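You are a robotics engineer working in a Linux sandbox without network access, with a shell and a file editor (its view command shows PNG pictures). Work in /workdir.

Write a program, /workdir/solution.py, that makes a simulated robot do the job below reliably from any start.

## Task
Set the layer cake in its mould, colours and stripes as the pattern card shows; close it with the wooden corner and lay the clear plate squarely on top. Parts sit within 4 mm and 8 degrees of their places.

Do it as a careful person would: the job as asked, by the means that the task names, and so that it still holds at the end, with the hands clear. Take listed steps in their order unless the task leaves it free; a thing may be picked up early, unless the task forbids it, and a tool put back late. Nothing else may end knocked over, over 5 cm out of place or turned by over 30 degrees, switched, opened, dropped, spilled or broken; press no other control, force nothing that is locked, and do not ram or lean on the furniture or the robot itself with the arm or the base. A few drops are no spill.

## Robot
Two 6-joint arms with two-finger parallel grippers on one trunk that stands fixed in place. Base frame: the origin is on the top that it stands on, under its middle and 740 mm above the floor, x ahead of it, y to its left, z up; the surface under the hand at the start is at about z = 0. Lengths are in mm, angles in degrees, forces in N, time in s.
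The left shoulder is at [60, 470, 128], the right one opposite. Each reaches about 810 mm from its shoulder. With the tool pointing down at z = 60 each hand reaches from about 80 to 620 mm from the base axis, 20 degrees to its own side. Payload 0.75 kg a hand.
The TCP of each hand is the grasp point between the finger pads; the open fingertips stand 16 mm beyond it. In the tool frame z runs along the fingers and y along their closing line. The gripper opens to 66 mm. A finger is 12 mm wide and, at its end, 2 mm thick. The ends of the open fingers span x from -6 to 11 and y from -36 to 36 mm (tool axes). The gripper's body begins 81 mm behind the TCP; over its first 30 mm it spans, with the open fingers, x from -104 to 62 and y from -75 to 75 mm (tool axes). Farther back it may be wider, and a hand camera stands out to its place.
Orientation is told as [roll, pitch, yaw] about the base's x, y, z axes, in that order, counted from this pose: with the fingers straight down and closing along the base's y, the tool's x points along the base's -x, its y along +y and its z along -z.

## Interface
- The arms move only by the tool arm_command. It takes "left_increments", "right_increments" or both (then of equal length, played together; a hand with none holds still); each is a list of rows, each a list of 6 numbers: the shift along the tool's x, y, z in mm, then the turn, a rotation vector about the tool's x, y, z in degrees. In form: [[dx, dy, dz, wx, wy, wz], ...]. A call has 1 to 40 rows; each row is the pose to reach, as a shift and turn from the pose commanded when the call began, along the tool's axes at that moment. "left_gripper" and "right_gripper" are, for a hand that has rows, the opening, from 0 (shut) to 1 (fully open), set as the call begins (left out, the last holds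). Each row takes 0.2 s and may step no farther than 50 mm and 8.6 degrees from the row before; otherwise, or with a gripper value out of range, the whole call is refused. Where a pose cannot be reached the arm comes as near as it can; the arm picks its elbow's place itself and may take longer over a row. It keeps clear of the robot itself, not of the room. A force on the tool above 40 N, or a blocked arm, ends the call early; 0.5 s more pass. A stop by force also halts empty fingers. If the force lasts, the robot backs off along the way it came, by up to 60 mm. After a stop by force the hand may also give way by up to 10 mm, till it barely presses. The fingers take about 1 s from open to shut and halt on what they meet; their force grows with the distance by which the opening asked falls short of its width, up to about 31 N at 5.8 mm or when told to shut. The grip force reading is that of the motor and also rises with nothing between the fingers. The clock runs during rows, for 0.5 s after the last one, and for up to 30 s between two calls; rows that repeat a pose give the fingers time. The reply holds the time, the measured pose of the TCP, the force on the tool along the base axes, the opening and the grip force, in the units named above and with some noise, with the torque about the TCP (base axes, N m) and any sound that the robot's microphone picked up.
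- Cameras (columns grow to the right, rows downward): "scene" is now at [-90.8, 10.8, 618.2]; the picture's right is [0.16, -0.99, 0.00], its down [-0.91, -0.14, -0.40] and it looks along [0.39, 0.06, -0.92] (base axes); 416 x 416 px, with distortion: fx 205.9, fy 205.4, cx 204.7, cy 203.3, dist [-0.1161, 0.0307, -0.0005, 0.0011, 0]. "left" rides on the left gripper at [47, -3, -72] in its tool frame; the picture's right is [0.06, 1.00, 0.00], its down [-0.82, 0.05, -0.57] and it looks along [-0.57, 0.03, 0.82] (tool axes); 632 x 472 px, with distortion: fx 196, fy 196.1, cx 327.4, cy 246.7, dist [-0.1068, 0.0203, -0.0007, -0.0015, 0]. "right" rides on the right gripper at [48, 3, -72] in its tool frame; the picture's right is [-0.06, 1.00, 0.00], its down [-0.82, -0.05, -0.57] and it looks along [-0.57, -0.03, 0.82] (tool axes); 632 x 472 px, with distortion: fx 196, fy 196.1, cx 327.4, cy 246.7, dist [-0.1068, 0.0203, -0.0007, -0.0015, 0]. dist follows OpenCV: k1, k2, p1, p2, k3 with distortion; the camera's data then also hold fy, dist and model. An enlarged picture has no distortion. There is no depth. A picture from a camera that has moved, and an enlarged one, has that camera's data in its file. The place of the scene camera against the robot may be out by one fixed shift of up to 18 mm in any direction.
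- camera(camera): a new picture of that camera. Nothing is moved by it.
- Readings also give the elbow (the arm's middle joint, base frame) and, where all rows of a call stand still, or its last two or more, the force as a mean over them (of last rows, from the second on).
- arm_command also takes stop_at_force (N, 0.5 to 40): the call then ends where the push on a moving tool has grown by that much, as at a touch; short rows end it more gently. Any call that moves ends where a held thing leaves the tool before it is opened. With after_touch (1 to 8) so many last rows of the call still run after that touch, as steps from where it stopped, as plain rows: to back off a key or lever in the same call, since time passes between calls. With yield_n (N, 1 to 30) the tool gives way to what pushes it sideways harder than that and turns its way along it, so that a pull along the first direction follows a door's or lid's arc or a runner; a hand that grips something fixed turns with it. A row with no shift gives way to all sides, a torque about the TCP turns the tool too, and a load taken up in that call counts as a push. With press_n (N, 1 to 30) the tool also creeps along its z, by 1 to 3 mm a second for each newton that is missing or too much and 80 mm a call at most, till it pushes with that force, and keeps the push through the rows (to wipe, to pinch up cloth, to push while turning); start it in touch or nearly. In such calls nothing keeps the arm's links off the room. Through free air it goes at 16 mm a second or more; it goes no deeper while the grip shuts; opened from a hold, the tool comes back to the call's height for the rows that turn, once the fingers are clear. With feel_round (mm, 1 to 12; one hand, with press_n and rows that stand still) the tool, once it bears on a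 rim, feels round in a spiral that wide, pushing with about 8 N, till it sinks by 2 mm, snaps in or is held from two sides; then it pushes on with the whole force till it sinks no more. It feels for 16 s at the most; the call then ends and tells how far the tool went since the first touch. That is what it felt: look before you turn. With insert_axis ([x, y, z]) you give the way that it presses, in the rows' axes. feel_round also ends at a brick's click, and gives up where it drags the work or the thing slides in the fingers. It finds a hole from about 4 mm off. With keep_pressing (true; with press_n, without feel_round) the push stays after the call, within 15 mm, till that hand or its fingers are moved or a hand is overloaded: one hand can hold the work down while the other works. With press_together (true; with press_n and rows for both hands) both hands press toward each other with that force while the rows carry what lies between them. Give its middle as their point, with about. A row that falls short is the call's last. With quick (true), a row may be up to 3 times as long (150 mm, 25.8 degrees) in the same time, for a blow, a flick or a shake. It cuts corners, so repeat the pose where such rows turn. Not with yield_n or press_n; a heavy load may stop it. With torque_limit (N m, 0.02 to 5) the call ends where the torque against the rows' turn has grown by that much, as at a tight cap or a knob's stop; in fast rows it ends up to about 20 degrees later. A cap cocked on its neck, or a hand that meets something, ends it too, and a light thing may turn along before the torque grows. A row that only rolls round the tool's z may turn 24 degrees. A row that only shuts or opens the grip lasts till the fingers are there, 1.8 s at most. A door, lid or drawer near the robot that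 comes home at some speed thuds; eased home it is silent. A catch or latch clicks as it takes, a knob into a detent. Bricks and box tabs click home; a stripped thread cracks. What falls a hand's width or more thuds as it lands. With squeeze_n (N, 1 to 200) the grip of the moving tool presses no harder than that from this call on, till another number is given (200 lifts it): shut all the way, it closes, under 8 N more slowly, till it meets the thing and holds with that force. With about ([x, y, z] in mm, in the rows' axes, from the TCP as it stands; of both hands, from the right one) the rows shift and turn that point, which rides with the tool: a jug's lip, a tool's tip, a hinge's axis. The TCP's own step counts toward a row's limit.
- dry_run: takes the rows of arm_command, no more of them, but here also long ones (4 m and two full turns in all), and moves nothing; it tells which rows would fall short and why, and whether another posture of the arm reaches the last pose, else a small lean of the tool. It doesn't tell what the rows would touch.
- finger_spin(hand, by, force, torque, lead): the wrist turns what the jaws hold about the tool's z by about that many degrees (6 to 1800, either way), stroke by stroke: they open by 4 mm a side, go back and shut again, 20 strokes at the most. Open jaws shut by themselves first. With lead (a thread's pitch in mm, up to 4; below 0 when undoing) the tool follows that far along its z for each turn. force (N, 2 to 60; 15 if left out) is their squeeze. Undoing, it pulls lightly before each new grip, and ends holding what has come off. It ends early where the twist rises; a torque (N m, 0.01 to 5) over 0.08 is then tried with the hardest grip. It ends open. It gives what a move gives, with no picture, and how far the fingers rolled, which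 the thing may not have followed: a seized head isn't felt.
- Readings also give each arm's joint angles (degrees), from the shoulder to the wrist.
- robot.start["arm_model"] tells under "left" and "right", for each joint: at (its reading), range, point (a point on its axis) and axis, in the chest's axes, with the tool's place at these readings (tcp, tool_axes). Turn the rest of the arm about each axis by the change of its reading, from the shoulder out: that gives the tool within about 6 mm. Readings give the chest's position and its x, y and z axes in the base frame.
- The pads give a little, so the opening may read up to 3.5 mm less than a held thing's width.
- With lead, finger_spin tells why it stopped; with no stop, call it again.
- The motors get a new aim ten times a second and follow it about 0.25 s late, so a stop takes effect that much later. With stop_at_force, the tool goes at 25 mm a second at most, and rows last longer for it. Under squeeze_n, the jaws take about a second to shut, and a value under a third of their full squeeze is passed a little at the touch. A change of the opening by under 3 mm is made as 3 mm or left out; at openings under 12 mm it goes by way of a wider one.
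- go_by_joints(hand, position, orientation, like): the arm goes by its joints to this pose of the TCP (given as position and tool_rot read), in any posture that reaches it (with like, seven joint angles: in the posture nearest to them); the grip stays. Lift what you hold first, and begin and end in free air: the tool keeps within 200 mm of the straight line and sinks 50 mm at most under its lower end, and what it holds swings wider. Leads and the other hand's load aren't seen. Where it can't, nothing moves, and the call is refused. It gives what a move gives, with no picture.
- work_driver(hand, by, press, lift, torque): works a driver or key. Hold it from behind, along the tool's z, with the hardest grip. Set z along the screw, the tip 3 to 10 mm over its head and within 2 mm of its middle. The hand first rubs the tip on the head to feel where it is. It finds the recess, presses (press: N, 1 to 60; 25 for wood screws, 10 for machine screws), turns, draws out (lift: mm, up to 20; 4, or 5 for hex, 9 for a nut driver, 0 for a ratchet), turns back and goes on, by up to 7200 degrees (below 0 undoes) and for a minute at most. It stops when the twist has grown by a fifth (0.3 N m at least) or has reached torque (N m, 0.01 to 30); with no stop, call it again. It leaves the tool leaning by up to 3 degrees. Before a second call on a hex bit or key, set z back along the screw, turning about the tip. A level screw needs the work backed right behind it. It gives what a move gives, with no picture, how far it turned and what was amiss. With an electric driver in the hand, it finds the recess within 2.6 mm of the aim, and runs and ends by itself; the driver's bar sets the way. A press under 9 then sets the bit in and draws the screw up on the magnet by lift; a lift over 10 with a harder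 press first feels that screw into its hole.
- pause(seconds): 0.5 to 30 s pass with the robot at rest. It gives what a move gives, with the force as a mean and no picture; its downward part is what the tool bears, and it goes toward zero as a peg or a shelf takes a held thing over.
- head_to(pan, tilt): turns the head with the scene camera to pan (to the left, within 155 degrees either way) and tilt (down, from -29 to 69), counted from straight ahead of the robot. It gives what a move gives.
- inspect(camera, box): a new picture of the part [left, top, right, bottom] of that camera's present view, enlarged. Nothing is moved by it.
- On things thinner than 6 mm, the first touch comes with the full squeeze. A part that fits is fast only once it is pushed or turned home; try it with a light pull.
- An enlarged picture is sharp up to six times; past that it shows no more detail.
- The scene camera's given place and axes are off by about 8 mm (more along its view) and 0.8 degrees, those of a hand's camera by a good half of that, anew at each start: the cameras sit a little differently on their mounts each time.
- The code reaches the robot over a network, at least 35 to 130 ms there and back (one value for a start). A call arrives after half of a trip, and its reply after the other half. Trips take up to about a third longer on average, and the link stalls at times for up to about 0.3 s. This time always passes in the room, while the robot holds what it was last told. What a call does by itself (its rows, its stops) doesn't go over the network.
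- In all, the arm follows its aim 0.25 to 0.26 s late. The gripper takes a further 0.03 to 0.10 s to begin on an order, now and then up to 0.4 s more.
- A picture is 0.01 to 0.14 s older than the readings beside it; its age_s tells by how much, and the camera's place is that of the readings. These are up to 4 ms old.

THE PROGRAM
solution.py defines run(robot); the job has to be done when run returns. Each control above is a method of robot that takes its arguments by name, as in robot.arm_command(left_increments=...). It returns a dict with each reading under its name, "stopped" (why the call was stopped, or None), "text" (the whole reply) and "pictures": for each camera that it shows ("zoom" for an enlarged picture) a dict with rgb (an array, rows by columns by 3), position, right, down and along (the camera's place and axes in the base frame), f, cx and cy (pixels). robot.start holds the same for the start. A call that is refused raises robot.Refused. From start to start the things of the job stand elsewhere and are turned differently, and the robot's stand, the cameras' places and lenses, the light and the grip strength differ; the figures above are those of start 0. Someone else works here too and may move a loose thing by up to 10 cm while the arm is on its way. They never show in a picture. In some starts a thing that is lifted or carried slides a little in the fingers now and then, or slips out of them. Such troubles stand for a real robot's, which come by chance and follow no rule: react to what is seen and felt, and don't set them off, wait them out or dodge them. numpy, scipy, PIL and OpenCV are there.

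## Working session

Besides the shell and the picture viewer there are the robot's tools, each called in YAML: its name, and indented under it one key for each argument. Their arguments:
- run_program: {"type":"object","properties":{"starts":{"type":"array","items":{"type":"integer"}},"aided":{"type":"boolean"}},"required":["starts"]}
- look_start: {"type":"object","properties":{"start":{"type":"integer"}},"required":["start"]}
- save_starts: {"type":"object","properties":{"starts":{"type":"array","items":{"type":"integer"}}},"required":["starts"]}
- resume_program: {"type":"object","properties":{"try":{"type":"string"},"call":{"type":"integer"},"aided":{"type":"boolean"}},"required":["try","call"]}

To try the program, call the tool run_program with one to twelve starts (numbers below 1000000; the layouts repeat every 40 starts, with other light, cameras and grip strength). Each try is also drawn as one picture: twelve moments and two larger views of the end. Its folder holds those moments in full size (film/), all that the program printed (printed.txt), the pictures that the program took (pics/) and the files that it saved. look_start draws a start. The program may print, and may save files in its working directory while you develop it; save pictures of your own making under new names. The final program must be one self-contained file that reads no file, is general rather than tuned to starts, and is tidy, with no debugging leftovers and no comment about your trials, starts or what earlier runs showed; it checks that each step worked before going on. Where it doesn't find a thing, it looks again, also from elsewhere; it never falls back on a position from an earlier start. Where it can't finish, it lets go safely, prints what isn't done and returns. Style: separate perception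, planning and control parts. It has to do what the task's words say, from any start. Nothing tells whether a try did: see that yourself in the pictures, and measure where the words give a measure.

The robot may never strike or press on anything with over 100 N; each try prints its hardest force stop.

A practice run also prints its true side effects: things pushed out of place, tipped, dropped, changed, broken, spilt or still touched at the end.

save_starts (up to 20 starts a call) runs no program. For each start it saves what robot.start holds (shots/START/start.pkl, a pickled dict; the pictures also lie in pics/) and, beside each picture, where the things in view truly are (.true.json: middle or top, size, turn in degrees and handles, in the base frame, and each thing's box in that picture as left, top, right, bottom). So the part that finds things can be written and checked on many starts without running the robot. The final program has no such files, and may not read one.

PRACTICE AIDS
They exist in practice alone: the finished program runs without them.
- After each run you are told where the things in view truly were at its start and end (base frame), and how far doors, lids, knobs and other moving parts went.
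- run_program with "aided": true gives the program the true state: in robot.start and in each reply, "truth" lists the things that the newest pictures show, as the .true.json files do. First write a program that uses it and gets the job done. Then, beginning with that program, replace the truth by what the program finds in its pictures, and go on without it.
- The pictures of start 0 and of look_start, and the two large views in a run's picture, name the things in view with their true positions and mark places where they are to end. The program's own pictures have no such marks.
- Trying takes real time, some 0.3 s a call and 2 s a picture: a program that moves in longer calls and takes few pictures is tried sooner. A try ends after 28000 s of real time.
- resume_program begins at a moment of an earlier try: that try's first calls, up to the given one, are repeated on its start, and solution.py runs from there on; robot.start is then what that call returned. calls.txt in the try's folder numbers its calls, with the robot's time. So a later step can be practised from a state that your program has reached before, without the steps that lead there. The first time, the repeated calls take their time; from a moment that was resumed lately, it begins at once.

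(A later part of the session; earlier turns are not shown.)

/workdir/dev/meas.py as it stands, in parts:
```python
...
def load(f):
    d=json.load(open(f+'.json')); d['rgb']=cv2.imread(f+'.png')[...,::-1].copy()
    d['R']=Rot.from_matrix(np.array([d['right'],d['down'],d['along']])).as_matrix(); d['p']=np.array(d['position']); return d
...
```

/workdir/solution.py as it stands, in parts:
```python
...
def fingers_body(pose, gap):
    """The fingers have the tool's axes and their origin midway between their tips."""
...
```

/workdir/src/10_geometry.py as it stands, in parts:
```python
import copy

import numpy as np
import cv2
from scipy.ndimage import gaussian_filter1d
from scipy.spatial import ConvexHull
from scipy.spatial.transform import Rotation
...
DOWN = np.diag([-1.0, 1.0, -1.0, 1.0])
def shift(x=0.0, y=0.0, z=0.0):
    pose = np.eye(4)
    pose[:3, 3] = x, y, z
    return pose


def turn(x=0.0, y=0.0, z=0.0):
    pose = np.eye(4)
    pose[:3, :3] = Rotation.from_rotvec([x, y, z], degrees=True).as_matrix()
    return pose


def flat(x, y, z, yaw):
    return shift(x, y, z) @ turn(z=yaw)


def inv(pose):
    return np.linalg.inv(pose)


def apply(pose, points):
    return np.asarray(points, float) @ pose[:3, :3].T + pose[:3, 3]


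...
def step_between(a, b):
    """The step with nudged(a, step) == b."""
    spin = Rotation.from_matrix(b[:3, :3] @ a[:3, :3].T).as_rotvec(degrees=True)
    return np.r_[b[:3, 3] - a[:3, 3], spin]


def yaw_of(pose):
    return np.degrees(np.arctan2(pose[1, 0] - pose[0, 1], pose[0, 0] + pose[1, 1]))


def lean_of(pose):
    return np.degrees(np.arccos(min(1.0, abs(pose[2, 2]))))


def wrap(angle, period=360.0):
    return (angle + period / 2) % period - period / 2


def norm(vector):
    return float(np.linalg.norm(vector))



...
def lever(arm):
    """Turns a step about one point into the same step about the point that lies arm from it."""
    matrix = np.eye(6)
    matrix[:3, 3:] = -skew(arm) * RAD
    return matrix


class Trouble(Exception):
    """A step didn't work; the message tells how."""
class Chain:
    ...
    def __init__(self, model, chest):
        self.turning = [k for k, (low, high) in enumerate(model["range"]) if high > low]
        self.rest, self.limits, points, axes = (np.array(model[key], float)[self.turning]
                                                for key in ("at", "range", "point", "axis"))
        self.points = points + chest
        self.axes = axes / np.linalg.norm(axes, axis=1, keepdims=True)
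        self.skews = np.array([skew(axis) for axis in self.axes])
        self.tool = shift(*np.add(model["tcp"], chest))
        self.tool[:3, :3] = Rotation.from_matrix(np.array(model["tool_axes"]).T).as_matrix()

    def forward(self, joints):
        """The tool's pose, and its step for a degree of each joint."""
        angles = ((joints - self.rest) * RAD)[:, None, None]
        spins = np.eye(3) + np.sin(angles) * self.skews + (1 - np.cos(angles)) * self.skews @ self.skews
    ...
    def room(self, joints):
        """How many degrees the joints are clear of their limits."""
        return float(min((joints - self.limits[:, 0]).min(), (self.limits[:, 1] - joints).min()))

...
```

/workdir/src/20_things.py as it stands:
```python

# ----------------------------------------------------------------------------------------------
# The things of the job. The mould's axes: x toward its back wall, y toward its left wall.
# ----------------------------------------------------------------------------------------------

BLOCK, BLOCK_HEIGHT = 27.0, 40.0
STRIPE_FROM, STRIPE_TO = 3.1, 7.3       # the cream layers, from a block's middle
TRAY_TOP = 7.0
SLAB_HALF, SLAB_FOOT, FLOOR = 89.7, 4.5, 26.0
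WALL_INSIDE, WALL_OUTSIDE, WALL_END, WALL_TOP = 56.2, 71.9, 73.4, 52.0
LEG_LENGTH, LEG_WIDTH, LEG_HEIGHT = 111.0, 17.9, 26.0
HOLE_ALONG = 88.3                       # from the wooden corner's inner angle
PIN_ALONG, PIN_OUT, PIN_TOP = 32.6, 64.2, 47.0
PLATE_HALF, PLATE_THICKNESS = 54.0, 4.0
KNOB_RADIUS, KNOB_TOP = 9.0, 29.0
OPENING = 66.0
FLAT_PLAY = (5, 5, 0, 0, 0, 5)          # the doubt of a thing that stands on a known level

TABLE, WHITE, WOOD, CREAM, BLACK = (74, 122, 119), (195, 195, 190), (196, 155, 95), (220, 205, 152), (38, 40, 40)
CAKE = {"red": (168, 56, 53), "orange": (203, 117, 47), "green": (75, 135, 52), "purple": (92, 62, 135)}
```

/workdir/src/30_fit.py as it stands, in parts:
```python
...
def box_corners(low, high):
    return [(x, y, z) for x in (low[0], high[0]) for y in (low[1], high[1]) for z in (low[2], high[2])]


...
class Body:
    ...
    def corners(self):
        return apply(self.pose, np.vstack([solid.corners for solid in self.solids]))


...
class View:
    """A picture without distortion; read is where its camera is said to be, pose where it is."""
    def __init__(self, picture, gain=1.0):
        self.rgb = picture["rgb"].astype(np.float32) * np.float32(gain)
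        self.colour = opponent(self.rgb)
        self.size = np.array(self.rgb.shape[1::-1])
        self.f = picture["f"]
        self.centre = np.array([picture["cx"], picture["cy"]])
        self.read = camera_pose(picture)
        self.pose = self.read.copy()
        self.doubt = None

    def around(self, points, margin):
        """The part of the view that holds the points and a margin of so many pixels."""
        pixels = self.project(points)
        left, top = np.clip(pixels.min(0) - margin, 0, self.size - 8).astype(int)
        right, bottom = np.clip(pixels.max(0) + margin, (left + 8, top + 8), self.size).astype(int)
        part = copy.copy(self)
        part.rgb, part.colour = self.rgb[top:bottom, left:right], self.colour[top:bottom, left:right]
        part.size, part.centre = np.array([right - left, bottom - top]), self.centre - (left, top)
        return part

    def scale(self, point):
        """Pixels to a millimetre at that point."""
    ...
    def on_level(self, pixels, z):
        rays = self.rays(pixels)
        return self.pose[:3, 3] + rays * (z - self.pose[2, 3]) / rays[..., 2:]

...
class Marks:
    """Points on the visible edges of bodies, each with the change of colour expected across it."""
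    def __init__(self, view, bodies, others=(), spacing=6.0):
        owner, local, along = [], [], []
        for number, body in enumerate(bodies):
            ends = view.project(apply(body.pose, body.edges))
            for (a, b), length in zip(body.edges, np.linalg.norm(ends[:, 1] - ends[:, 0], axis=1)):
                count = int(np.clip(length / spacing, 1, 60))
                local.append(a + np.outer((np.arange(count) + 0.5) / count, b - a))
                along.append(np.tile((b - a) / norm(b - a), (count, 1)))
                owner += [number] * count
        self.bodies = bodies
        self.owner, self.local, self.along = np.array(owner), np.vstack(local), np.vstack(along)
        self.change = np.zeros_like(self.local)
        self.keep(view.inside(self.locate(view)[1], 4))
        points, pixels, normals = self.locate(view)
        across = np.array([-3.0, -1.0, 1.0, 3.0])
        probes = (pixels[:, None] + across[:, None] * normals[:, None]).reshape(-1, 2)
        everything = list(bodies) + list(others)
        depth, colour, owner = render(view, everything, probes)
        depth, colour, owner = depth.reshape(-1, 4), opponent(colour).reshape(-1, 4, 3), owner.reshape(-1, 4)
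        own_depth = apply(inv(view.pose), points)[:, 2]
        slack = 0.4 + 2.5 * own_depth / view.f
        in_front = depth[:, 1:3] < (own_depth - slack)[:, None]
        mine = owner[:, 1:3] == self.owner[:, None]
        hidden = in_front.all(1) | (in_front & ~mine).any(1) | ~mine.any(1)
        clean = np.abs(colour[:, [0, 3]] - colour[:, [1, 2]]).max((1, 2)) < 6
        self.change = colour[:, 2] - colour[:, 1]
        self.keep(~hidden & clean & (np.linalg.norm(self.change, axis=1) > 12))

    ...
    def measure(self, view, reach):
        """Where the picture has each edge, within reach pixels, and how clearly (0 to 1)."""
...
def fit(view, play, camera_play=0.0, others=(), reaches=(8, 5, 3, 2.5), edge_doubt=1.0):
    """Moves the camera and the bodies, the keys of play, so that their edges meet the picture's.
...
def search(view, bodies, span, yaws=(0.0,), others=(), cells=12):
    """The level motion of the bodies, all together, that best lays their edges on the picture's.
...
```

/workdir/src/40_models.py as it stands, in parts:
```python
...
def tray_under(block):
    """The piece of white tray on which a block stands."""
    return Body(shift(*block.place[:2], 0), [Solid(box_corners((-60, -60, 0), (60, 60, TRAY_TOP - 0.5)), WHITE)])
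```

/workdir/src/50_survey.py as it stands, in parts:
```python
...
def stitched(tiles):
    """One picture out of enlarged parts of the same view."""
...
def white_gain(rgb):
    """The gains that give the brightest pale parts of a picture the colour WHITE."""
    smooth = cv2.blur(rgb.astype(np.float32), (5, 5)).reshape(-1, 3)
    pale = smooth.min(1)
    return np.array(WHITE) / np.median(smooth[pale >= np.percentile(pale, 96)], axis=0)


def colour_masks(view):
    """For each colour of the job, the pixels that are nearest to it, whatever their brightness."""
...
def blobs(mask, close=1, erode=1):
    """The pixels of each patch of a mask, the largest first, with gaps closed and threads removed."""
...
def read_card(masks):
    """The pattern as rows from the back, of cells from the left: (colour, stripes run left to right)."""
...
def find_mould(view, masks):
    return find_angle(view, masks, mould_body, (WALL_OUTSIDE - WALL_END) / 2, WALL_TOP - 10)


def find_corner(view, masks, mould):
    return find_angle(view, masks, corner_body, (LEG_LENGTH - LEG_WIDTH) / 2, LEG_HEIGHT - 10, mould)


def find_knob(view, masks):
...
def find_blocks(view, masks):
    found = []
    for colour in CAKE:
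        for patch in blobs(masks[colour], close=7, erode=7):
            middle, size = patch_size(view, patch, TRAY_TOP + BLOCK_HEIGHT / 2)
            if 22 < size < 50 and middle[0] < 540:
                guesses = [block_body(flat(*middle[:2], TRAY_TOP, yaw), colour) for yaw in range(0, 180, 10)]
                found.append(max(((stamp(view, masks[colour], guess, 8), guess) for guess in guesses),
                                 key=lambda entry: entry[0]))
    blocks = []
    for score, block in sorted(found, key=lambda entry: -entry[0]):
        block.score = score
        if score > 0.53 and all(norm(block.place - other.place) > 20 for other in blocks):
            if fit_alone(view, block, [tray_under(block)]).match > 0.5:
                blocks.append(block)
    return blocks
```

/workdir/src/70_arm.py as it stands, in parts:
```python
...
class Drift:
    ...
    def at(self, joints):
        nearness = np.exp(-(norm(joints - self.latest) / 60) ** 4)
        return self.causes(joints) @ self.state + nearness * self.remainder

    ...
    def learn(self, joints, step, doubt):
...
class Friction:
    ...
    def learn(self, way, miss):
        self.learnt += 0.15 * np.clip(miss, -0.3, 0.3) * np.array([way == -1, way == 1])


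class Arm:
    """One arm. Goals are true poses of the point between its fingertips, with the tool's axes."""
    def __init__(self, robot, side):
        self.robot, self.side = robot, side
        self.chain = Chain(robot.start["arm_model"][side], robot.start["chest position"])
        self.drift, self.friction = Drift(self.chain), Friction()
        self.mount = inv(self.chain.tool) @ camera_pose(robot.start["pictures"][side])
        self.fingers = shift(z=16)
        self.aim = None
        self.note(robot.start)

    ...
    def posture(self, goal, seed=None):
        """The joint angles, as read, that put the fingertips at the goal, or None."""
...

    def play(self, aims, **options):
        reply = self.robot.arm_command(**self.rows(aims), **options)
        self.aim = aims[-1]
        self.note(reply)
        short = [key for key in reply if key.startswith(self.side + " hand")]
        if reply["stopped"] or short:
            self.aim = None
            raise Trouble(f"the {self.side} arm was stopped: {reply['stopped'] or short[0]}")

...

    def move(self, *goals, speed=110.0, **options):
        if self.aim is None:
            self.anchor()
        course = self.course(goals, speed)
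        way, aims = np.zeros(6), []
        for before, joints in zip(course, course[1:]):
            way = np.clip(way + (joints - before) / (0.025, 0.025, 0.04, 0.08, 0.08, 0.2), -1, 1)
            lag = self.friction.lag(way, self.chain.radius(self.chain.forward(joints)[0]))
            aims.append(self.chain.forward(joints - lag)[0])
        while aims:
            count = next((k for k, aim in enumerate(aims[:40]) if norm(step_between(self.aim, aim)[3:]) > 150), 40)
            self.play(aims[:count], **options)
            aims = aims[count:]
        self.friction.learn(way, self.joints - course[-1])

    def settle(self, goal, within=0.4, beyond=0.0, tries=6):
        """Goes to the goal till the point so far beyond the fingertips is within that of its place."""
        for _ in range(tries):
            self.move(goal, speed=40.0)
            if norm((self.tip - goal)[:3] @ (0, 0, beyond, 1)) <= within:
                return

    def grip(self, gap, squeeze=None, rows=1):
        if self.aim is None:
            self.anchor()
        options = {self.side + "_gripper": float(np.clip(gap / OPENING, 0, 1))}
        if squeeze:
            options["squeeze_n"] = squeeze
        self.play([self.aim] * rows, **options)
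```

```bash
cd /workdir && python - <<'E'
s=open('src/30_fit.py').read()
s=s.replace('''        self.doubt = None

    def around''','''        self.doubt = None
        self.riders = {}

    def carry(self, body):
        """Notes a body that rides with the camera and may hide others."""
        self.riders[body] = inv(self.pose) @ body.pose

    def carried(self):
        for body, relative in self.riders.items():
            body.pose = self.pose @ relative
        return list(self.riders)

    def around''',1)
s=s.replace("everything = list(bodies) + list(others)","everything = [*bodies, *others, *view.carried()]")
open('src/30_fit.py','w').write(s)
s=open('src/50_survey.py').read()
s=s.replace("        block.score = score\n","")
s+='''

def find_backdrop(view, masks):
    """Points along the foot of the cards and the wall behind the job."""
    patch = blobs(masks["white"], erode=9)[0]
    lowest = np.zeros(view.size[0])
    np.maximum.at(lowest, patch[:, 0], patch[:, 1])
    columns = np.flatnonzero(lowest)[::8]
    return view.on_level(np.c_[columns, lowest[columns]], 0.0)
'''
open('src/50_survey.py','w').write(s)
E
cat > src/55_eyes.py <<'E'


# ----------------------------------------------------------------------------------------------
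# Perception, part 3: the cameras, and what is known of the table
# ----------------------------------------------------------------------------------------------

class Scene:
    """The things as last seen. The cake holds the blocks in the mould by (row, column)."""

    def __init__(self):
        self.pattern = self.mould = self.corner = self.plate = self.backdrop = None
        self.loose, self.cake = [], {}
        self.closed = False

    def set_in_mould(self):
        return [self.mould, *self.cake.values(), *([self.corner] if self.closed else [])]

    def move_mould(self, pose):
        motion = pose @ inv(self.mould.pose)
        for body in self.set_in_mould():
            body.pose = motion @ body.pose

    def in_mould(self, body):
        return inv(self.mould.pose) @ body.pose


class HeadEye:
    """The scene camera, which sees the whole table."""

    AIMS = [(0, 62), (-14, 66), (14, 58)]

    def __init__(self, robot):
        self.robot = robot
        self.aim = None
        self.correction = np.eye(4)

    def view(self, attempt=0):
        aim = self.AIMS[attempt % len(self.AIMS)]
        if aim != self.aim:
            self.robot.head_to(pan=aim[0], tilt=aim[1])
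            self.aim = aim
        lens = self.robot.start["pictures"]["scene"]
        tiles = []
        for down in (-0.33, 0.19):
            for right in (-0.5, 0.0, 0.5):
                centre = np.array([lens["cx"] + right * lens["f"], lens["cy"] + down * lens["f"]])
                box = np.clip(np.r_[centre - 0.3 * lens["f"], centre + 0.3 * lens["f"]], 0, lens["rgb"].shape[0])
                tiles.append(self.robot.inspect(camera="scene", box=box.astype(int).tolist())["pictures"]["zoom"])
        picture = stitched(tiles)
        view = View(picture, white_gain(picture["rgb"]))
        view.pose = view.read @ self.correction
        return view

    def calibrate(self, view, scene):
        """Finds the camera's height and slant from the known sizes and levels of the things."""
        things = [scene.mould, scene.corner, scene.plate, *scene.loose]
        fit(view, {thing: (15, 15, 0, 0, 0, 3) for thing in things}, (0, 0, 12, 0.8, 0.8, 0),
            [tray_under(block) for block in scene.loose], reaches=(5, 4, 3, 2.5))
        self.correction = inv(view.read) @ view.pose


class HandEye:
    """The camera on a hand. What it sees tells where that hand truly is."""

    BOX = [167, 78, 487, 318]

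    def __init__(self, robot, arm):
        self.robot, self.arm = robot, arm
        self.gain = white_gain(robot.start["pictures"][arm.side]["rgb"])

    def view(self):
        arm = self.arm
        view = View(self.robot.inspect(camera=arm.side, box=self.BOX)["pictures"]["zoom"], self.gain)
        arm.read = view.read @ inv(arm.mount)
        view.pose = arm.tool @ arm.mount
        view.carry(fingers_body(arm.tip, arm.gap + 0.5))
        if arm.held:
            arm.held.pose = arm.tip @ arm.hold
            view.carry(arm.held)
        return view

    def find_fingers(self):
        """Measures where the empty fingers lie in the camera's view; tells whether it could."""
        view = self.view()
        view.riders.clear()
        guesses = [fingers_body(self.arm.tool @ shift(x, y, 17), self.arm.gap) for x in (-3, 3, 9) for y in (-6, 0, 6)]
        for guess in guesses:
            fit(view, {guess: (5, 5, 5, 0.5, 0.5, 0.5)}, reaches=(12, 8, 5, 3, 2.5))
        best = max(guesses, key=lambda guess: guess.match * guess.seen)
        if best.match > 0.7:
            self.arm.fingers = inv(self.arm.tool) @ best.pose
        return best.match > 0.7

    def locate(self, view, anchors, play, others=()):
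        """Finds the hand's pose against the anchors, then against all things in play, which it refines.

        It tells whether the anchors were there; if not, nothing changes.
        """
        arm = self.arm
        before = {thing: thing.pose for thing in [view, *play]}
        rest = [*others, *(body for body in play if body not in anchors)]
        for span, yaws, reaches in ((6, (0,), (8, 5)), (24, (-6, -3, 0, 3, 6), (18, 14, 10, 7, 5))):
            view.pose = inv(search(view, anchors, span, yaws, rest, cells=int(2 + span / 2.4))[1]) @ view.pose
            fit(view, dict.fromkeys(anchors, 0.0), (6, 6, 6, 2, 2, 2), rest, reaches)
            fit(view, play, (6, 6, 6, 2, 2, 2), others, (6, 4, 2.5, 2.5))
            seen = sum(body.seen for body in anchors)
            if seen >= 30 and sum(body.match * body.seen for body in anchors) > 0.6 * seen:
                tool = view.pose @ inv(arm.mount)
                to_tool = lever(tool[:3, 3] - view.pose[:3, 3])
                arm.drift.learn(arm.joints, step_between(arm.read, tool), to_tool @ view.doubt @ to_tool.T)
                return True
            for thing, pose in before.items():
                thing.pose = pose
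        return False

    def locate_block(self, view, scene, block):
        near = [other for other in scene.loose if norm(other.place - block.place) < 100]
        return self.locate(view, [block], {other: (1, 1, 0, 0, 0, 3) for other in near},
                           [tray_under(other) for other in near])

    def locate_mould(self, view, scene, fresh=None):
        """fresh is a thing in the mould that has just been set there and is less well known."""
        play = {body: (0.4, 0.4, 0, 0, 0, 0.7) for body in scene.set_in_mould()}
        play[scene.mould] = 0.0
        if fresh:
            play[fresh] = (2, 2, 1, 3, 3, 3)
        return self.locate(view, [body for body in play if body is not fresh], play)

    def check_hold(self, view, others):
        """Measures how the held thing lies in the fingers; tells whether it was found there."""
        arm, held = self.arm, self.arm.held
        del view.riders[held]
        tip = view.pose @ inv(arm.mount) @ arm.fingers
        best = None
        for sink, swing in ((0, 0), (3, 0), (0, 12), (0, -12), (6, 0), (3, 24), (3, -24)):
            held.pose = tip @ shift(z=sink) @ turn(y=swing) @ arm.hold
            fit(view, {held: (2, 2, 2, 4, 4, 4)}, others=others, reaches=(10, 7, 4, 2.5, 2.5))
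            if held.seen >= 25 and (best is None or held.match > best[0]):
                best = held.match, held.pose
            if best and best[0] > 0.8:
                break
        found = best is not None and best[0] > 0.6
        if found:
            arm.hold = inv(tip) @ best[1]
        held.pose = tip @ arm.hold
        view.carry(held)
        return found
E
cat > src/60_plan.py <<'E'


# ----------------------------------------------------------------------------------------------
# Planning: which block goes where, in which hand and held how
# ----------------------------------------------------------------------------------------------

GRIP_DEPTH = 11.0       # how far the fingertips reach down a block
CARRY_HEIGHT = 86.0     # of the underside of what is carried
LEAN = 12.0             # a block is set down leaning from its neighbour, to leave room for a finger
SEAM = 0.45             # the gap aimed at between two blocks
HAND_SHAPE = box_corners((-104, -75, -127), (75, 75, -97))

Setting = namedtuple("Setting", "heading lean pitch cost")
Transfer = namedtuple("Transfer", "arm block grasp setting cost")


def cell_place(cell):
    """Where a cell's middle is in the mould, with the cake set close from the fixed corner."""
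    return WALL_INSIDE - 0.3 - BLOCK / 2 - np.array(cell) * (BLOCK + SEAM)


def grasp_on(turned, pitch):
    """The fingertips' pose on a block: turned about the upright, pitched about their closing line."""
    return turn(z=turned) @ shift(z=BLOCK_HEIGHT - GRIP_DEPTH) @ turn(y=pitch) @ DOWN


def leaning(setting):
    """Tips a block in the mould over its foot's edge, away from the neighbour on the fingers' line."""
    if setting.heading % 180:
        return shift(x=-BLOCK / 2) @ turn(y=-setting.lean) @ shift(x=BLOCK / 2)
    return shift(y=-BLOCK / 2) @ turn(x=setting.lean) @ shift(y=BLOCK / 2)


def settings_for(cell):
    """The ways to hold a block as it is set in a cell, the plainest first."""
    settings = []
    for heading in (0, 90, 180, 270):
        along, across = cell if heading % 180 else cell[::-1]
        for lean in ([LEAN] if along else [0.0, LEAN]):
            if (along, across) == (3, 0):
                continue    # it would lean on a pin
            for pitch in (0, 8, -8, 14, -14, 20, -20, 26):
                cost = lean / 3 + (pitch / 10) ** 2 + {0: 0.0, 90: 0.3, 180: 2.0, 270: 0.3}[heading]
                settings.append(Setting(heading, lean, pitch, cost))
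    return sorted(settings, key=lambda setting: setting.cost)


def raised(pose, height):
    return shift(z=height) @ pose


def strain(arm, scene, tip, rise):
    """What it costs to have the fingertips there and rise above; infinite where they can't be."""
    hand = apply(tip, HAND_SHAPE)
    local = apply(inv(tip), [(-0.2 * z, 0, z) for z in range(0, 300, 20)])
    to_mast = np.linalg.norm(local - np.clip(local, HAND_SHAPE[0], HAND_SHAPE[-1]), axis=1).min()
    behind = np.abs(scene.backdrop[:, 1] - hand[:, 1:2]) < 60
    to_cards = np.where(behind, scene.backdrop[:, 0] + 0.53 * hand[:, 2:] - hand[:, :1], np.inf).min()
    wrist = apply(raised(tip, rise), (0, 0, -arm.chain.wrist_length - 16))
    if to_mast < 45 or to_cards < -15 or norm(wrist - arm.chain.points[1]) > arm.chain.length + 10:
        return np.inf
    postures = [arm.posture(pose) for pose in (raised(tip, rise), tip)]
    if any(joints is None or arm.chain.room(joints) < 7 or joints[2] < 22 for joints in postures):
        return np.inf
    return max(0.0, 50 - postures[0][2]) / 4 + max(0.0, 25 - to_cards) / 3


def best_transfer(arms, scene, cell, block, known):
    """The least costly way to bring a block to a cell. known keeps the strains worked out so far."""
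    def cached(key, *arguments):
        if key not in known:
            known[key] = strain(*arguments)
        return known[key]

    best = Transfer(None, block, None, None, np.inf)
    stripes = 90 if scene.pattern[cell[0]][cell[1]][1] else 0
    foot = scene.mould.pose @ shift(*cell_place(cell), FLOOR)
    for setting in settings_for(cell):
        for arm, half in product(arms, (0, 180)):
            if setting.cost >= best.cost:
                return best
            turned = (setting.heading - stripes + half) % 360
            grasp = grasp_on(turned, setting.pitch)
            cost = setting.cost + cached((arm, block, turned, setting.pitch), arm, scene, block.pose @ grasp,
                                         CARRY_HEIGHT - block.place[2])
            if cost < best.cost:
                tip = foot @ leaning(setting) @ grasp_on(setting.heading, setting.pitch)
                cost += cached((arm, cell, setting), arm, scene, tip, CARRY_HEIGHT - FLOOR)
                cost += abs(wrap(yaw_of(block.pose) + turned)) / 180
            if cost < best.cost:
                best = Transfer(arm, block, grasp, setting, cost)
    return best


def plan_transfer(arms, scene, cell):
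    """Chooses the block for a cell so that the other cells of its colour can still be served."""
    colour = scene.pattern[cell[0]][cell[1]][0]
    cells = [other for other in CELLS if other not in scene.cake and scene.pattern[other[0]][other[1]][0] == colour]
    blocks = [block for block in scene.loose if block.colour == colour]
    known = {}
    transfers = [[best_transfer(arms, scene, other, block, known) for block in blocks] for other in cells]
    costs = np.array([[min(transfer.cost, 1000) for transfer in row] for row in transfers]).reshape(len(cells), -1)
    costs[cells.index(cell)] *= 1.01
    for row, column in zip(*linear_sum_assignment(costs)):
        if cells[row] == cell and transfers[row][column].arm:
            return transfers[row][column]
    raise Trouble(f"no {colour} block can be brought to row {cell[0] + 1}, place {cell[1] + 1}")


def resting_place(scene, cell):
    """Where a block's middle is to stand in the mould: in its cell, and clear of its neighbours."""
    place = cell_place(cell)
    for axis in (0, 1):
        neighbour = scene.cake.get((cell[0] - 1, cell[1]) if axis == 0 else (cell[0], cell[1] - 1))
        if neighbour:
            face = apply(inv(scene.mould.pose), neighbour.corners())[:, axis].min()
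            place[axis] = min(place[axis], face - BLOCK / 2 - SEAM / 2)
    return place
E
cat > src/80_job.py <<'E'


# ----------------------------------------------------------------------------------------------
# Control, part 2: the steps of the job
# ----------------------------------------------------------------------------------------------

class Job:
    def __init__(self, robot):
        self.arms = [Arm(robot, side) for side in ("left", "right")]
        self.eyes = {arm: HandEye(robot, arm) for arm in self.arms}
        self.head = HeadEye(robot)
        self.scene = Scene()

    def park(self, arm):
        """Takes a hand up and to its side, out of the other hand's way and of the scene camera's view."""
        goal = shift(230, 470 if arm.side == "left" else -470, 190) @ DOWN
        if norm(arm.tip[:3, 3] - goal[:3, 3]) > 40:
            arm.move(raised(arm.tip, max(0.0, 115 - arm.tip[2, 3])), goal, speed=160)

    def make_room(self, arm):
        for other in self.arms:
            if other is not arm:
                self.park(other)

    def prepare(self):
        for arm in self.arms:
            self.park(arm)
            for gap in (60, 45, 30):
                arm.grip(gap)
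                if self.eyes[arm].find_fingers():
                    break
            else:
                raise Trouble(f"the {arm.side} fingers can't be made out")
        scene = self.scene
        for attempt in range(3):
            view = self.head.view(attempt)
            masks = colour_masks(view)
            scene.pattern, scene.mould = read_card(masks), find_mould(view, masks)
            scene.corner, scene.plate = find_corner(view, masks, scene.mould), find_knob(view, masks)
            scene.loose = find_blocks(view, masks)
            if scene.pattern and scene.mould and scene.corner and scene.plate and len(scene.loose) >= len(CELLS):
                self.head.calibrate(view, scene)
                scene.backdrop = find_backdrop(view, masks)
                return
        raise Trouble("the card, the mould or some of the parts can't be found")

    def look_at_block(self, arm, block):
        eye = self.eyes[arm]
        if not eye.locate_block(eye.view(), self.scene, block):
            raise Trouble(f"the {block.colour} block isn't where it was")

    def look_at_mould(self, arm, fresh=None):
        eye = self.eyes[arm]
        view = eye.view()
        if not eye.locate_mould(view, self.scene, fresh):
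            raise Trouble("the mould isn't where it was")
        if arm.held and not eye.check_hold(view, self.scene.set_in_mould()):
            raise Trouble("what was carried isn't in the fingers")

    def pick_block(self, transfer):
        arm, block, grasp = transfer.arm, transfer.block, transfer.grasp
        rise = CARRY_HEIGHT - block.place[2]
        arm.move(raised(block.pose @ grasp, rise), gap=BLOCK + 18, speed=160)
        self.look_at_block(arm, block)
        arm.move(raised(block.pose @ grasp, GRIP_DEPTH + 12))
        self.look_at_block(arm, block)
        arm.move(raised(block.pose @ grasp, 4), speed=50)
        self.look_at_block(arm, block)
        arm.settle(block.pose @ grasp, within=1.0)
        arm.grip(0, squeeze=3.0, rows=3)
        if not BLOCK - 4 < arm.gap < BLOCK + 2:
            raise Trouble(f"the {block.colour} block wasn't gripped")
        self.scene.loose.remove(block)
        arm.held, arm.hold = block, inv(arm.tip) @ block.pose
        arm.move(raised(arm.tip, rise), speed=70)

    def set_block(self, transfer, cell):
        arm, block, setting, scene = transfer.arm, transfer.block, transfer.setting, self.scene
        turned = setting.heading - 90 * round(yaw_of(transfer.grasp @ DOWN) / 90)

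        def tip_for(height, aside=0.0):
            foot = shift(*resting_place(scene, cell) - aside, FLOOR + height) @ leaning(setting) @ turn(z=turned)
            return scene.mould.pose @ foot @ inv(arm.hold)

        arm.move(tip_for(CARRY_HEIGHT - FLOOR, 4))
        self.look_at_mould(arm)
        arm.move(tip_for(BLOCK_HEIGHT + 6, 4), speed=50)
        self.look_at_mould(arm)
        arm.move(tip_for(BLOCK_HEIGHT + 4, 4), tip_for(5, 3.5), speed=50)
        self.look_at_mould(arm)
        arm.move(tip_for(2.5, 1.5), speed=40)
        self.look_at_mould(arm)
        for _ in range(10):
            arm.move(tip_for(1.3), speed=40)
            miss = apply(inv(scene.mould.pose) @ arm.tip @ arm.hold, (0, 0, 0)) - apply(
                inv(scene.mould.pose) @ tip_for(1.3) @ arm.hold, (0, 0, 0))
            if np.abs(miss[:2]).max() < 0.35 and abs(miss[2]) < 1.0:
                break
        self.look_at_mould(arm)
        arm.grip(BLOCK + 4.5, rows=2)
        arm.held = None
        block.pose = scene.mould.pose @ flat(*resting_place(scene, cell), FLOOR, turned)
        scene.cake[cell] = block
        arm.move(raised(arm.tip, 18), speed=25)
        arm.move(raised(arm.tip, 30), gap=OPENING)
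        self.look_at_mould(arm, fresh=block)
        measured = scene.in_mould(block)
        block.pose = scene.mould.pose @ flat(*measured[:2, 3], FLOOR, yaw_of(measured))
        arm.move(raised(arm.tip, 10))

    def lay_cake(self):
        for cell in CELLS:
            transfer = plan_transfer(self.arms, self.scene, cell)
            self.make_room(transfer.arm)
            self.pick_block(transfer)
            self.set_block(transfer, cell)


def run(robot):
    job = Job(robot)
    try:
        job.prepare()
        job.lay_cake()
    except Trouble as trouble:
        print(f"Not done: {trouble}.")
E
python - <<'E'
s=open('/workdir/src/10_geometry.py').read()
s=s.replace("import copy\n\n","import copy\nfrom collections import namedtuple\nfrom itertools import product\n\n").replace("from scipy.spatial import ConvexHull","from scipy.optimize import linear_sum_assignment\nfrom scipy.spatial import ConvexHull")
s=s.replace('''.T).as_matrix()

    def forward''','''.T).as_matrix()
        self.length = norm(self.points[2] - self.points[1]) + norm(self.points[4] - self.points[2])
        self.wrist_length = norm(self.tool[:3, 3] - self.points[4])

    def forward''')
open('/workdir/src/10_geometry.py','w').write(s)
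s=open('/workdir/src/20_things.py').read()
s=s.replace("OPENING = 66.0\nFLAT_PLAY = (5, 5, 0, 0, 0, 5)          # the doubt of a thing that stands on a known level","OPENING = 66.0\nCELLS = list(product(range(4), repeat=2))  # (row from the back, column from the left)")
open('/workdir/src/20_things.py','w').write(s)
s=open('/workdir/src/70_arm.py').read()
s=s.replace("        self.aim = None\n        self.note(robot.start)","        self.aim = self.held = self.hold = None\n        self.note(robot.start)")
s=s.replace('''    def play(self, aims, **options):
        reply''','''    def play(self, aims, gap=None, squeeze=None):
        options = {} if gap is None else {self.side + "_gripper": float(np.clip(gap / OPENING, 0, 1))}
        if squeeze:
            options["squeeze_n"] = squeeze
        reply''')
s=s.replace("def move(self, *goals, speed=110.0, **options):","def move(self, *goals, speed=110.0, gap=None):").replace("self.play(aims[:count], **options)","self.play(aims[:count], gap)")
s=s[:s.index('        options = {self.side + "_gripper": float(np.clip(gap / OPENING, 0, 1))}\n        if squeeze:\n            options["squeeze_n"] = squeeze\n        self.play')]+"        self.play([self.aim] * rows, gap, squeeze)\n"
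open('/workdir/src/70_arm.py','w').write(s)
E
cat > dev/debug.py <<'E'


# ---- development hooks ----
import pickle, os, time, traceback
np.set_printoptions(suppress=True, precision=2, linewidth=250)
_L = open('log.txt', 'w'); _N = [0]; _CLOCK = [0.0]; _KEYS = set()
def log(*a): print(f'{_CLOCK[0]:6.1f}', *a, file=_L); _L.flush()
def _overlay(view, bodies, others=()):
    im = np.clip(view.rgb[..., ::-1], 0, 255).astype(np.uint8)
    try:
        m = Marks(view, bodies, others)
        f, n, c = m.measure(view, 2.5); p = m.locate(view)[1]; e = abs(((f - p) * n).sum(1))
        for u, a, b in zip(p, e, c):
            cv2.circle(im, tuple(int(round(v)) for v in u), 1, (255, 0, 255) if b <= .1 else (0, 255, 0) if a < .6 else (0, 255, 255) if a < 1.2 else (0, 0, 255), -1)
    except Exception: pass
    return im
def _state(bodies): return [(getattr(b, 'colour', None), len(b.solids), len(b.edges), b.pose.copy()) for b in bodies]
_note = Arm.note
def note(self, reply):
    _CLOCK[0] = reply['clock']; _note(self, reply); self.force = reply[self.side + '_force']; self.gf = reply[self.side + '_grasp_force']
    for k in reply:
        if not k.startswith(('left_', 'right_', 'chest', 'head', 'pictures', 'text', 'clock', 'stopped', 'arm_model')): log('KEY', k, reply[k])
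    if reply['stopped']: log('STOPPED', reply['stopped'])
Arm.note = note
_view = HandEye.view
def view(self):
    v = _view(self); _N[0] += 1; v.n = _N[0]; v.believed = v.pose.copy(); return v
HandEye.view = view
_locate = HandEye.locate
def locate(self, view, anchors, play, *a, **k):
    t = time.process_time(); tip = self.arm.tip
    dump = dict(rgb=np.clip(view.rgb, 0, 255).astype(np.uint8), f=view.f, centre=view.centre, pose=view.pose.copy(), bodies=_state(play), anchors=[b in anchors for b in play], riders=_state(view.carried()), gap=self.arm.gap)
    ok = _locate(self, view, anchors, play, *a, **k)
    os.makedirs('looks', exist_ok=True); dump['after'] = (view.pose.copy(), _state(play)); pickle.dump(dump, open(f'looks/{view.n:03d}.pkl', 'wb'))
    cv2.imwrite(f'looks/{view.n:03d}.jpg', _overlay(view, list(play), a[0] if a else ()))
    n = sum(b.seen for b in anchors)
    log(f' look {view.n} {self.arm.side[0]} ok={int(ok)} m={sum(b.seen * b.match for b in anchors) / max(n, 1):.2f}/{n} tip', self.arm.tip[:3, 3].round(1), 'corr', step_between(tip, self.arm.tip), f't={time.process_time() - t:.1f}')
    return ok
HandEye.locate = locate
_hold = HandEye.check_hold
def check_hold(self, view, others, *a, **k):
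    h = self.arm.hold; ok = _hold(self, view, others, *a, **k); held = self.arm.held
    r = dict(view.riders); del view.riders[held]; cv2.imwrite(f'looks/{view.n:03d}h.jpg', _overlay(view, [held], others)); view.riders = r
    log(f'   hold ok={int(ok)} m={held.match:.2f}/{held.seen} change', step_between(h, self.arm.hold), 'gap', self.arm.gap, self.arm.gf)
    return ok
HandEye.check_hold = check_hold
_plan = plan_transfer
def plan_transfer(arms, scene, cell, *a):
    t = time.process_time(); r = _plan(arms, scene, cell, *a)
    log('PLAN', cell, r.arm.side, r.block.colour, r.block.place.round(), 'pickyaw', round(yaw_of(r.block.pose @ r.grasp @ DOWN)), tuple(r.setting)[:3], round(r.cost, 1), f't={time.process_time() - t:.1f}')
    return r
_grip = Arm.grip
def grip(self, gap, *a, **k):
    job = _JOB[0]
    if self.held and gap > 0 and job.scene.mould:
        p = inv(job.scene.mould.pose) @ self.tip @ self.hold; log('  release at', p[:3, 3], 'lean', round(lean_of(p), 1), 'yaw', round(wrap(yaw_of(p), 90), 1))
    _grip(self, gap, *a, **k); log('  grip', gap, '->', self.gap, self.gf)
Arm.grip = grip
def _cake(job):
    for r in range(4):
        o = []
        for c in range(4):
            if (r, c) in job.scene.cake:
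                p = job.scene.in_mould(job.scene.cake[r, c]); d = p[:2, 3] - cell_place((r, c)); o.append(f'({d[0]:5.1f},{d[1]:5.1f},{wrap(yaw_of(p), 90):5.1f})')
        if o: log('   cake', *o)
_lm = HandEye.locate_mould
def locate_mould(self, view, scene, fresh=None):
    ok = _lm(self, view, scene, fresh)
    if fresh:
        p = scene.in_mould(fresh); log('  SET', p[:3, 3], 'lean', round(lean_of(p), 1), 'yaw', round(wrap(yaw_of(p), 90), 1), f'm={fresh.match:.2f}/{fresh.seen}')
    return ok
HandEye.locate_mould = locate_mould
_JOB = [None]; _init = Job.__init__
def init(self, robot): _JOB[0] = self; _init(self, robot)
Job.__init__ = init
_tinit = Trouble.__init__
def tinit(self, *a): log('TROUBLE', *a); _tinit(self, *a)
Trouble.__init__ = tinit
_run = run
def run(robot):
    try: _run(robot)
    finally:
        job = _JOB[0]
        if job.scene.mould: _cake(job)
        for a in job.arms: log(a.side, 'fingers', a.fingers[:3, 3], 'learnt', a.friction.learnt.ravel())
E
cat > dev/build.sh <<'E'
cd /workdir; cat src/*.py dev/debug.py "$@" > solution.py; python -m pyflakes solution.py 2>/dev/null | head; python -c "compile(open('solution.py').read(),'s','exec')"
E
sh dev/build.sh
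cat > dev/t_plan.py <<'E'
exec(open('/workdir/dev/lib.py').read())
import time
for s in map(int,sys.argv[1:]):
    st=pickle.load(open(f'shots/{s}/start.pkl','rb'))
    class R: start=st
    arms=[Arm(R,x) for x in ('left','right')]
    p=pickle.load(open(f'dev/pano{s}.pkl','rb')); v=View(p,white_gain(p['rgb'])); M=colour_masks(v); sc=Scene()
    sc.pattern=read_card(M); sc.mould=find_mould(v,M); sc.loose=find_blocks(v,M); sc.backdrop=find_backdrop(v,M)
    print(s,sc.mould.place,sc.backdrop[::8,0].round())
    for cell in CELLS:
        t=time.time(); r=plan_transfer(arms,sc,cell)
        print(' ',cell,r.arm.side,r.block.colour,r.block.place.round(),'pickyaw',round(yaw_of(r.block.pose@r.grasp@DOWN)),tuple(r.setting)[:3],round(r.cost,1),round(time.time()-t,1))
        sc.loose.remove(r.block); sc.cake[cell]=r.block
E
python dev/t_plan.py 6 9
```

```text
6 [152.19  68.16   0.  ] [400. 625. 625. 409. 409. 409. 409. 411. 622. 416. 416. 414. 620. 671. 618. 375. 168.]
  (0, 0) left purple [286. 377.   7.] pickyaw 45 (0, 0.0, 0) 0.2 0.3
  (0, 1) right green [ 352. -140.    7.] pickyaw -9 (90, 0.0, -14) 2.3 0.4
  (0, 2) left orange [241. 295.   7.] pickyaw -65 (90, 0.0, 0) 0.7 0.3
  (0, 3) left purple [208. 416.   7.] pickyaw -64 (270, 0.0, 0) 0.7 0.2
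  (1, 0) left orange [305. 312.   7.] pickyaw -67 (0, 0.0, 0) 0.4 0.2
  (1, 1) right red [ 285. -201.    7.] pickyaw -7 (0, 12.0, 0) 4.0 0.2
  (1, 2) right red [ 286. -139.    7.] pickyaw -5 (0, 12.0, 0) 4.0 0.1
  (1, 3) right green [ 349. -327.    7.] pickyaw 8 (0, 12.0, 0) 4.0 0.3
  (2, 0) left green [272. 434.   7.] pickyaw 20 (0, 0.0, 0) 0.1 0.2
  (2, 1) left red [258. 234.   7.] pickyaw 20 (0, 12.0, 0) 4.1 0.1
  (2, 2) right red [ 284. -326.    7.] pickyaw -16 (0, 12.0, 0) 4.1 0.0
  (2, 3) right orange [ 350. -264.    7.] pickyaw -84 (0, 12.0, 0) 4.5 0.1
  (3, 0) left purple [225. 355.   7.] pickyaw 22 (0, 0.0, 0) 0.1 0.1
  (3, 1) left orange [321. 251.   7.] pickyaw 16 (0, 12.0, 0) 4.1 0.0
  (3, 2) right green [ 351. -202.    7.] pickyaw 8 (0, 12.0, -8) 4.7 0.0
  (3, 3) right purple [ 284. -264.    7.] pickyaw -82 (0, 12.0, 0) 4.5 0.0
9 [265.18 -24.49   0.  ] [160. 339. 585. 656. 654. 445. 442. 437. 433. 430. 432. 437. 441. 475. 656. 692. 517.]
  (0, 0) left purple [325. 279.   7.] pickyaw -7 (0, 0.0, 0) 0.0 0.4
  (0, 1) right green [ 273. -232.    7.] pickyaw 20 (90, 0.0, 0) 0.4 0.2
  (0, 2) right orange [ 328. -348.    7.] pickyaw -64 (90, 0.0, 0) 0.7 0.3
  (0, 3) right purple [ 269. -376.    7.] pickyaw -50 (90, 0.0, 0) 0.6 0.3
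  (1, 0) left orange [299. 154.   7.] pickyaw 75 (0, 0.0, 0) 0.4 0.2
  (1, 1) right red [ 296. -435.    7.] pickyaw 20 (0, 12.0, 0) 4.1 0.2
  (1, 2) right red [ 213. -261.    7.] pickyaw 24 (0, 12.0, 0) 4.1 0.1
  (1, 3) right green [ 356. -405.    7.] pickyaw 31 (0, 12.0, 0) 4.2 0.2
  (2, 0) left green [338. 341.   7.] pickyaw -9 (0, 0.0, 0) 0.0 0.1
  (2, 1) right red [ 240. -319.    7.] pickyaw -68 (0, 12.0, 0) 4.4 0.1
  (2, 2) left red [233. 168.   7.] pickyaw -8 (270, 12.0, 0) 4.3 0.0
  (2, 3) left orange [247. 230.   7.] pickyaw -3 (270, 12.0, -8) 5.0 0.1
  (3, 0) left purple [273. 355.   7.] pickyaw -2 (0, 0.0, 0) 0.0 0.2
  (3, 1) left orange [312. 216.   7.] pickyaw 81 (270, 12.0, 0) 4.8 0.1
  (3, 2) right green [ 300. -290.    7.] pickyaw 36 (0, 12.0, 0) 4.2 0.0
  (3, 3) left purple [260. 293.   7.] pickyaw -7 (270, 12.0, -8) 5.0 0.1
```

run_program:
  starts: [7,9]

```text
start 7: the program ran to its end; ended at 82 s after 58 calls; force stops 0; side effects: none; picture: runs/012_start7/film.png
truly, at the start (base frame, mm): cake mould middle [183.0, 62.0, 26.0], turned -85.0 degrees; striped cake block middle [249.0, 362.0, 27.0], turned -5.0 degrees; striped cake block middle [274.0, -286.0, 27.0], turned -91.0 degrees; striped cake block middle [289.0, 226.0, 27.0], turned -103.0 degrees; striped cake block middle [261.0, 424.0, 27.0], turned -2.0 degrees; striped cake block middle [301.0, 287.0, 27.0], turned -98.0 degrees; striped cake block middle [222.0, -154.0, 27.0], turned -100.0 degrees; striped cake block middle [224.0, 239.0, 27.0], turned -7.0 degrees; striped cake block middle [288.0, -161.0, 27.0], turned 3.0 degrees; striped cake block middle [295.0, -98.0, 27.0], turned -103.0 degrees; striped cake block middle [208.0, -279.0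, 27.0], turned -102.0 degrees; striped cake block middle [230.0, -91.0, 27.0], turned -10.0 degrees; striped cake block middle [281.0, -224.0, 27.0], turned -97.0 degrees; striped cake block middle [314.0, 349.0, 27.0], turned -94.0 degrees; striped cake block middle [237.0, 300.0, 27.0], turned -93.0 degrees; striped cake block middle [326.0, 411.0, 27.0], turned -97.0 degrees
truly, at the end (base frame, mm): cake mould middle [183.0, 62.0, 26.0], turned -85.0 degrees; striped cake block middle [249.0, 362.0, 27.0], turned -5.0 degrees; striped cake block middle [260.0, -254.0, 30.0], turned -89.0 degrees; striped cake block middle [289.0, 226.0, 27.0], turned -103.0 degrees; striped cake block middle [221.0, 104.0, 46.0], turned 94.0 degrees; striped cake block middle [301.0, 287.0, 27.0], turned -98.0 degrees; striped cake block middle [222.0, -154.0, 27.0], turned -100.0 degrees; striped cake block middle [224.0, 239.0, 27.0], turned -7.0 degrees; striped cake block middle [288.0, -161.0, 27.0], turned 3.0 degrees; striped cake block middle [295.0, -98.0, 27.0], turned -103.0 degrees; striped cake block middle [208.0, -279.0, 27.0], turned -102.0 degrees; striped cake block middle [230.0, -91.0, 27.0], turned -10.0 degrees; striped cake block middle [281.0, -220.0, 27.0], turned -101.0 degrees; striped cake block middle [314.0, 349.0, 27.0], turned -94.0 degrees; striped cake block middle [237.0, 300.0, 27.0], turned -93.0 degrees; striped cake block middle [326.0, 411.0, 27.0], turned -97.0 degrees
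Not done: the green block isn't where it was.

start 9: the program ran to its end; ended at 130 s after 96 calls; force stops 0; side effects: lapis block11 is still touched; picture: runs/012_start9/film.png
truly, at the start (base frame, mm): cake mould middle [251.0, -21.0, 26.0], turned -87.0 degrees; striped cake block middle [245.0, 291.0, 27.0], turned -6.0 degrees; striped cake block middle [340.0, -395.0, 27.0], turned -59.0 degrees; striped cake block middle [284.0, 154.0, 27.0], turned -104.0 degrees; striped cake block middle [258.0, 353.0, 27.0], turned -2.0 degrees; striped cake block middle [297.0, 216.0, 27.0], turned -99.0 degrees; striped cake block middle [226.0, -310.0, 27.0], turned -68.0 degrees; striped cake block middle [219.0, 168.0, 27.0], turned -8.0 degrees; striped cake block middle [286.0, -281.0, 27.0], turned 35.0 degrees; striped cake block middle [258.0, -224.0, 27.0], turned -70.0 degrees; striped cake block middle [281.0, -423.0, 27.0], turned -70.0 degrees; striped cake block middle [199.0, -253.0, 27.0], turned 22.0 degrees; striped cake block middle [313.0, -338.0, 27.0], turned -65.0 degrees; striped cake block middle [310.0, 278.0, 27.0], turned -94.0 degrees; striped cake block middle [232.0, 229.0, 27.0], turned -93.0 degrees; striped cake block middle [323.0, 339.0, 27.0], turned -97.0 degrees
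truly, at the end (base frame, mm): cake mould middle [251.0, -21.0, 26.0], turned -87.0 degrees; striped cake block middle [245.0, 291.0, 27.0], turned -6.0 degrees; striped cake block middle [340.0, -395.0, 27.0], turned -59.0 degrees; striped cake block middle [284.0, 154.0, 27.0], turned -104.0 degrees; striped cake block middle [258.0, 353.0, 27.0], turned -2.0 degrees; striped cake block middle [297.0, 216.0, 27.0], turned -99.0 degrees; striped cake block middle [226.0, -310.0, 27.0], turned -68.0 degrees; striped cake block middle [219.0, 168.0, 27.0], turned -8.0 degrees; striped cake block middle [286.0, -281.0, 27.0], turned 35.0 degrees; striped cake block middle [258.0, -224.0, 27.0], turned -70.0 degrees; striped cake block middle [281.0, -423.0, 27.0], turned -70.0 degrees; striped cake block middle [199.0, -253.0, 27.0], turned 22.0 degrees; striped cake block middle [297.0, -38.0, 105.0], turned 93.0 degrees; striped cake block middle [287.0, 23.0, 46.0], turned -87.0 degrees; striped cake block middle [232.0, 229.0, 27.0], turned -93.0 degrees; striped cake block middle [293.0, -3.0, 46.0], turned -177.0 degrees
Not done: what was carried isn't in the fingers.
```

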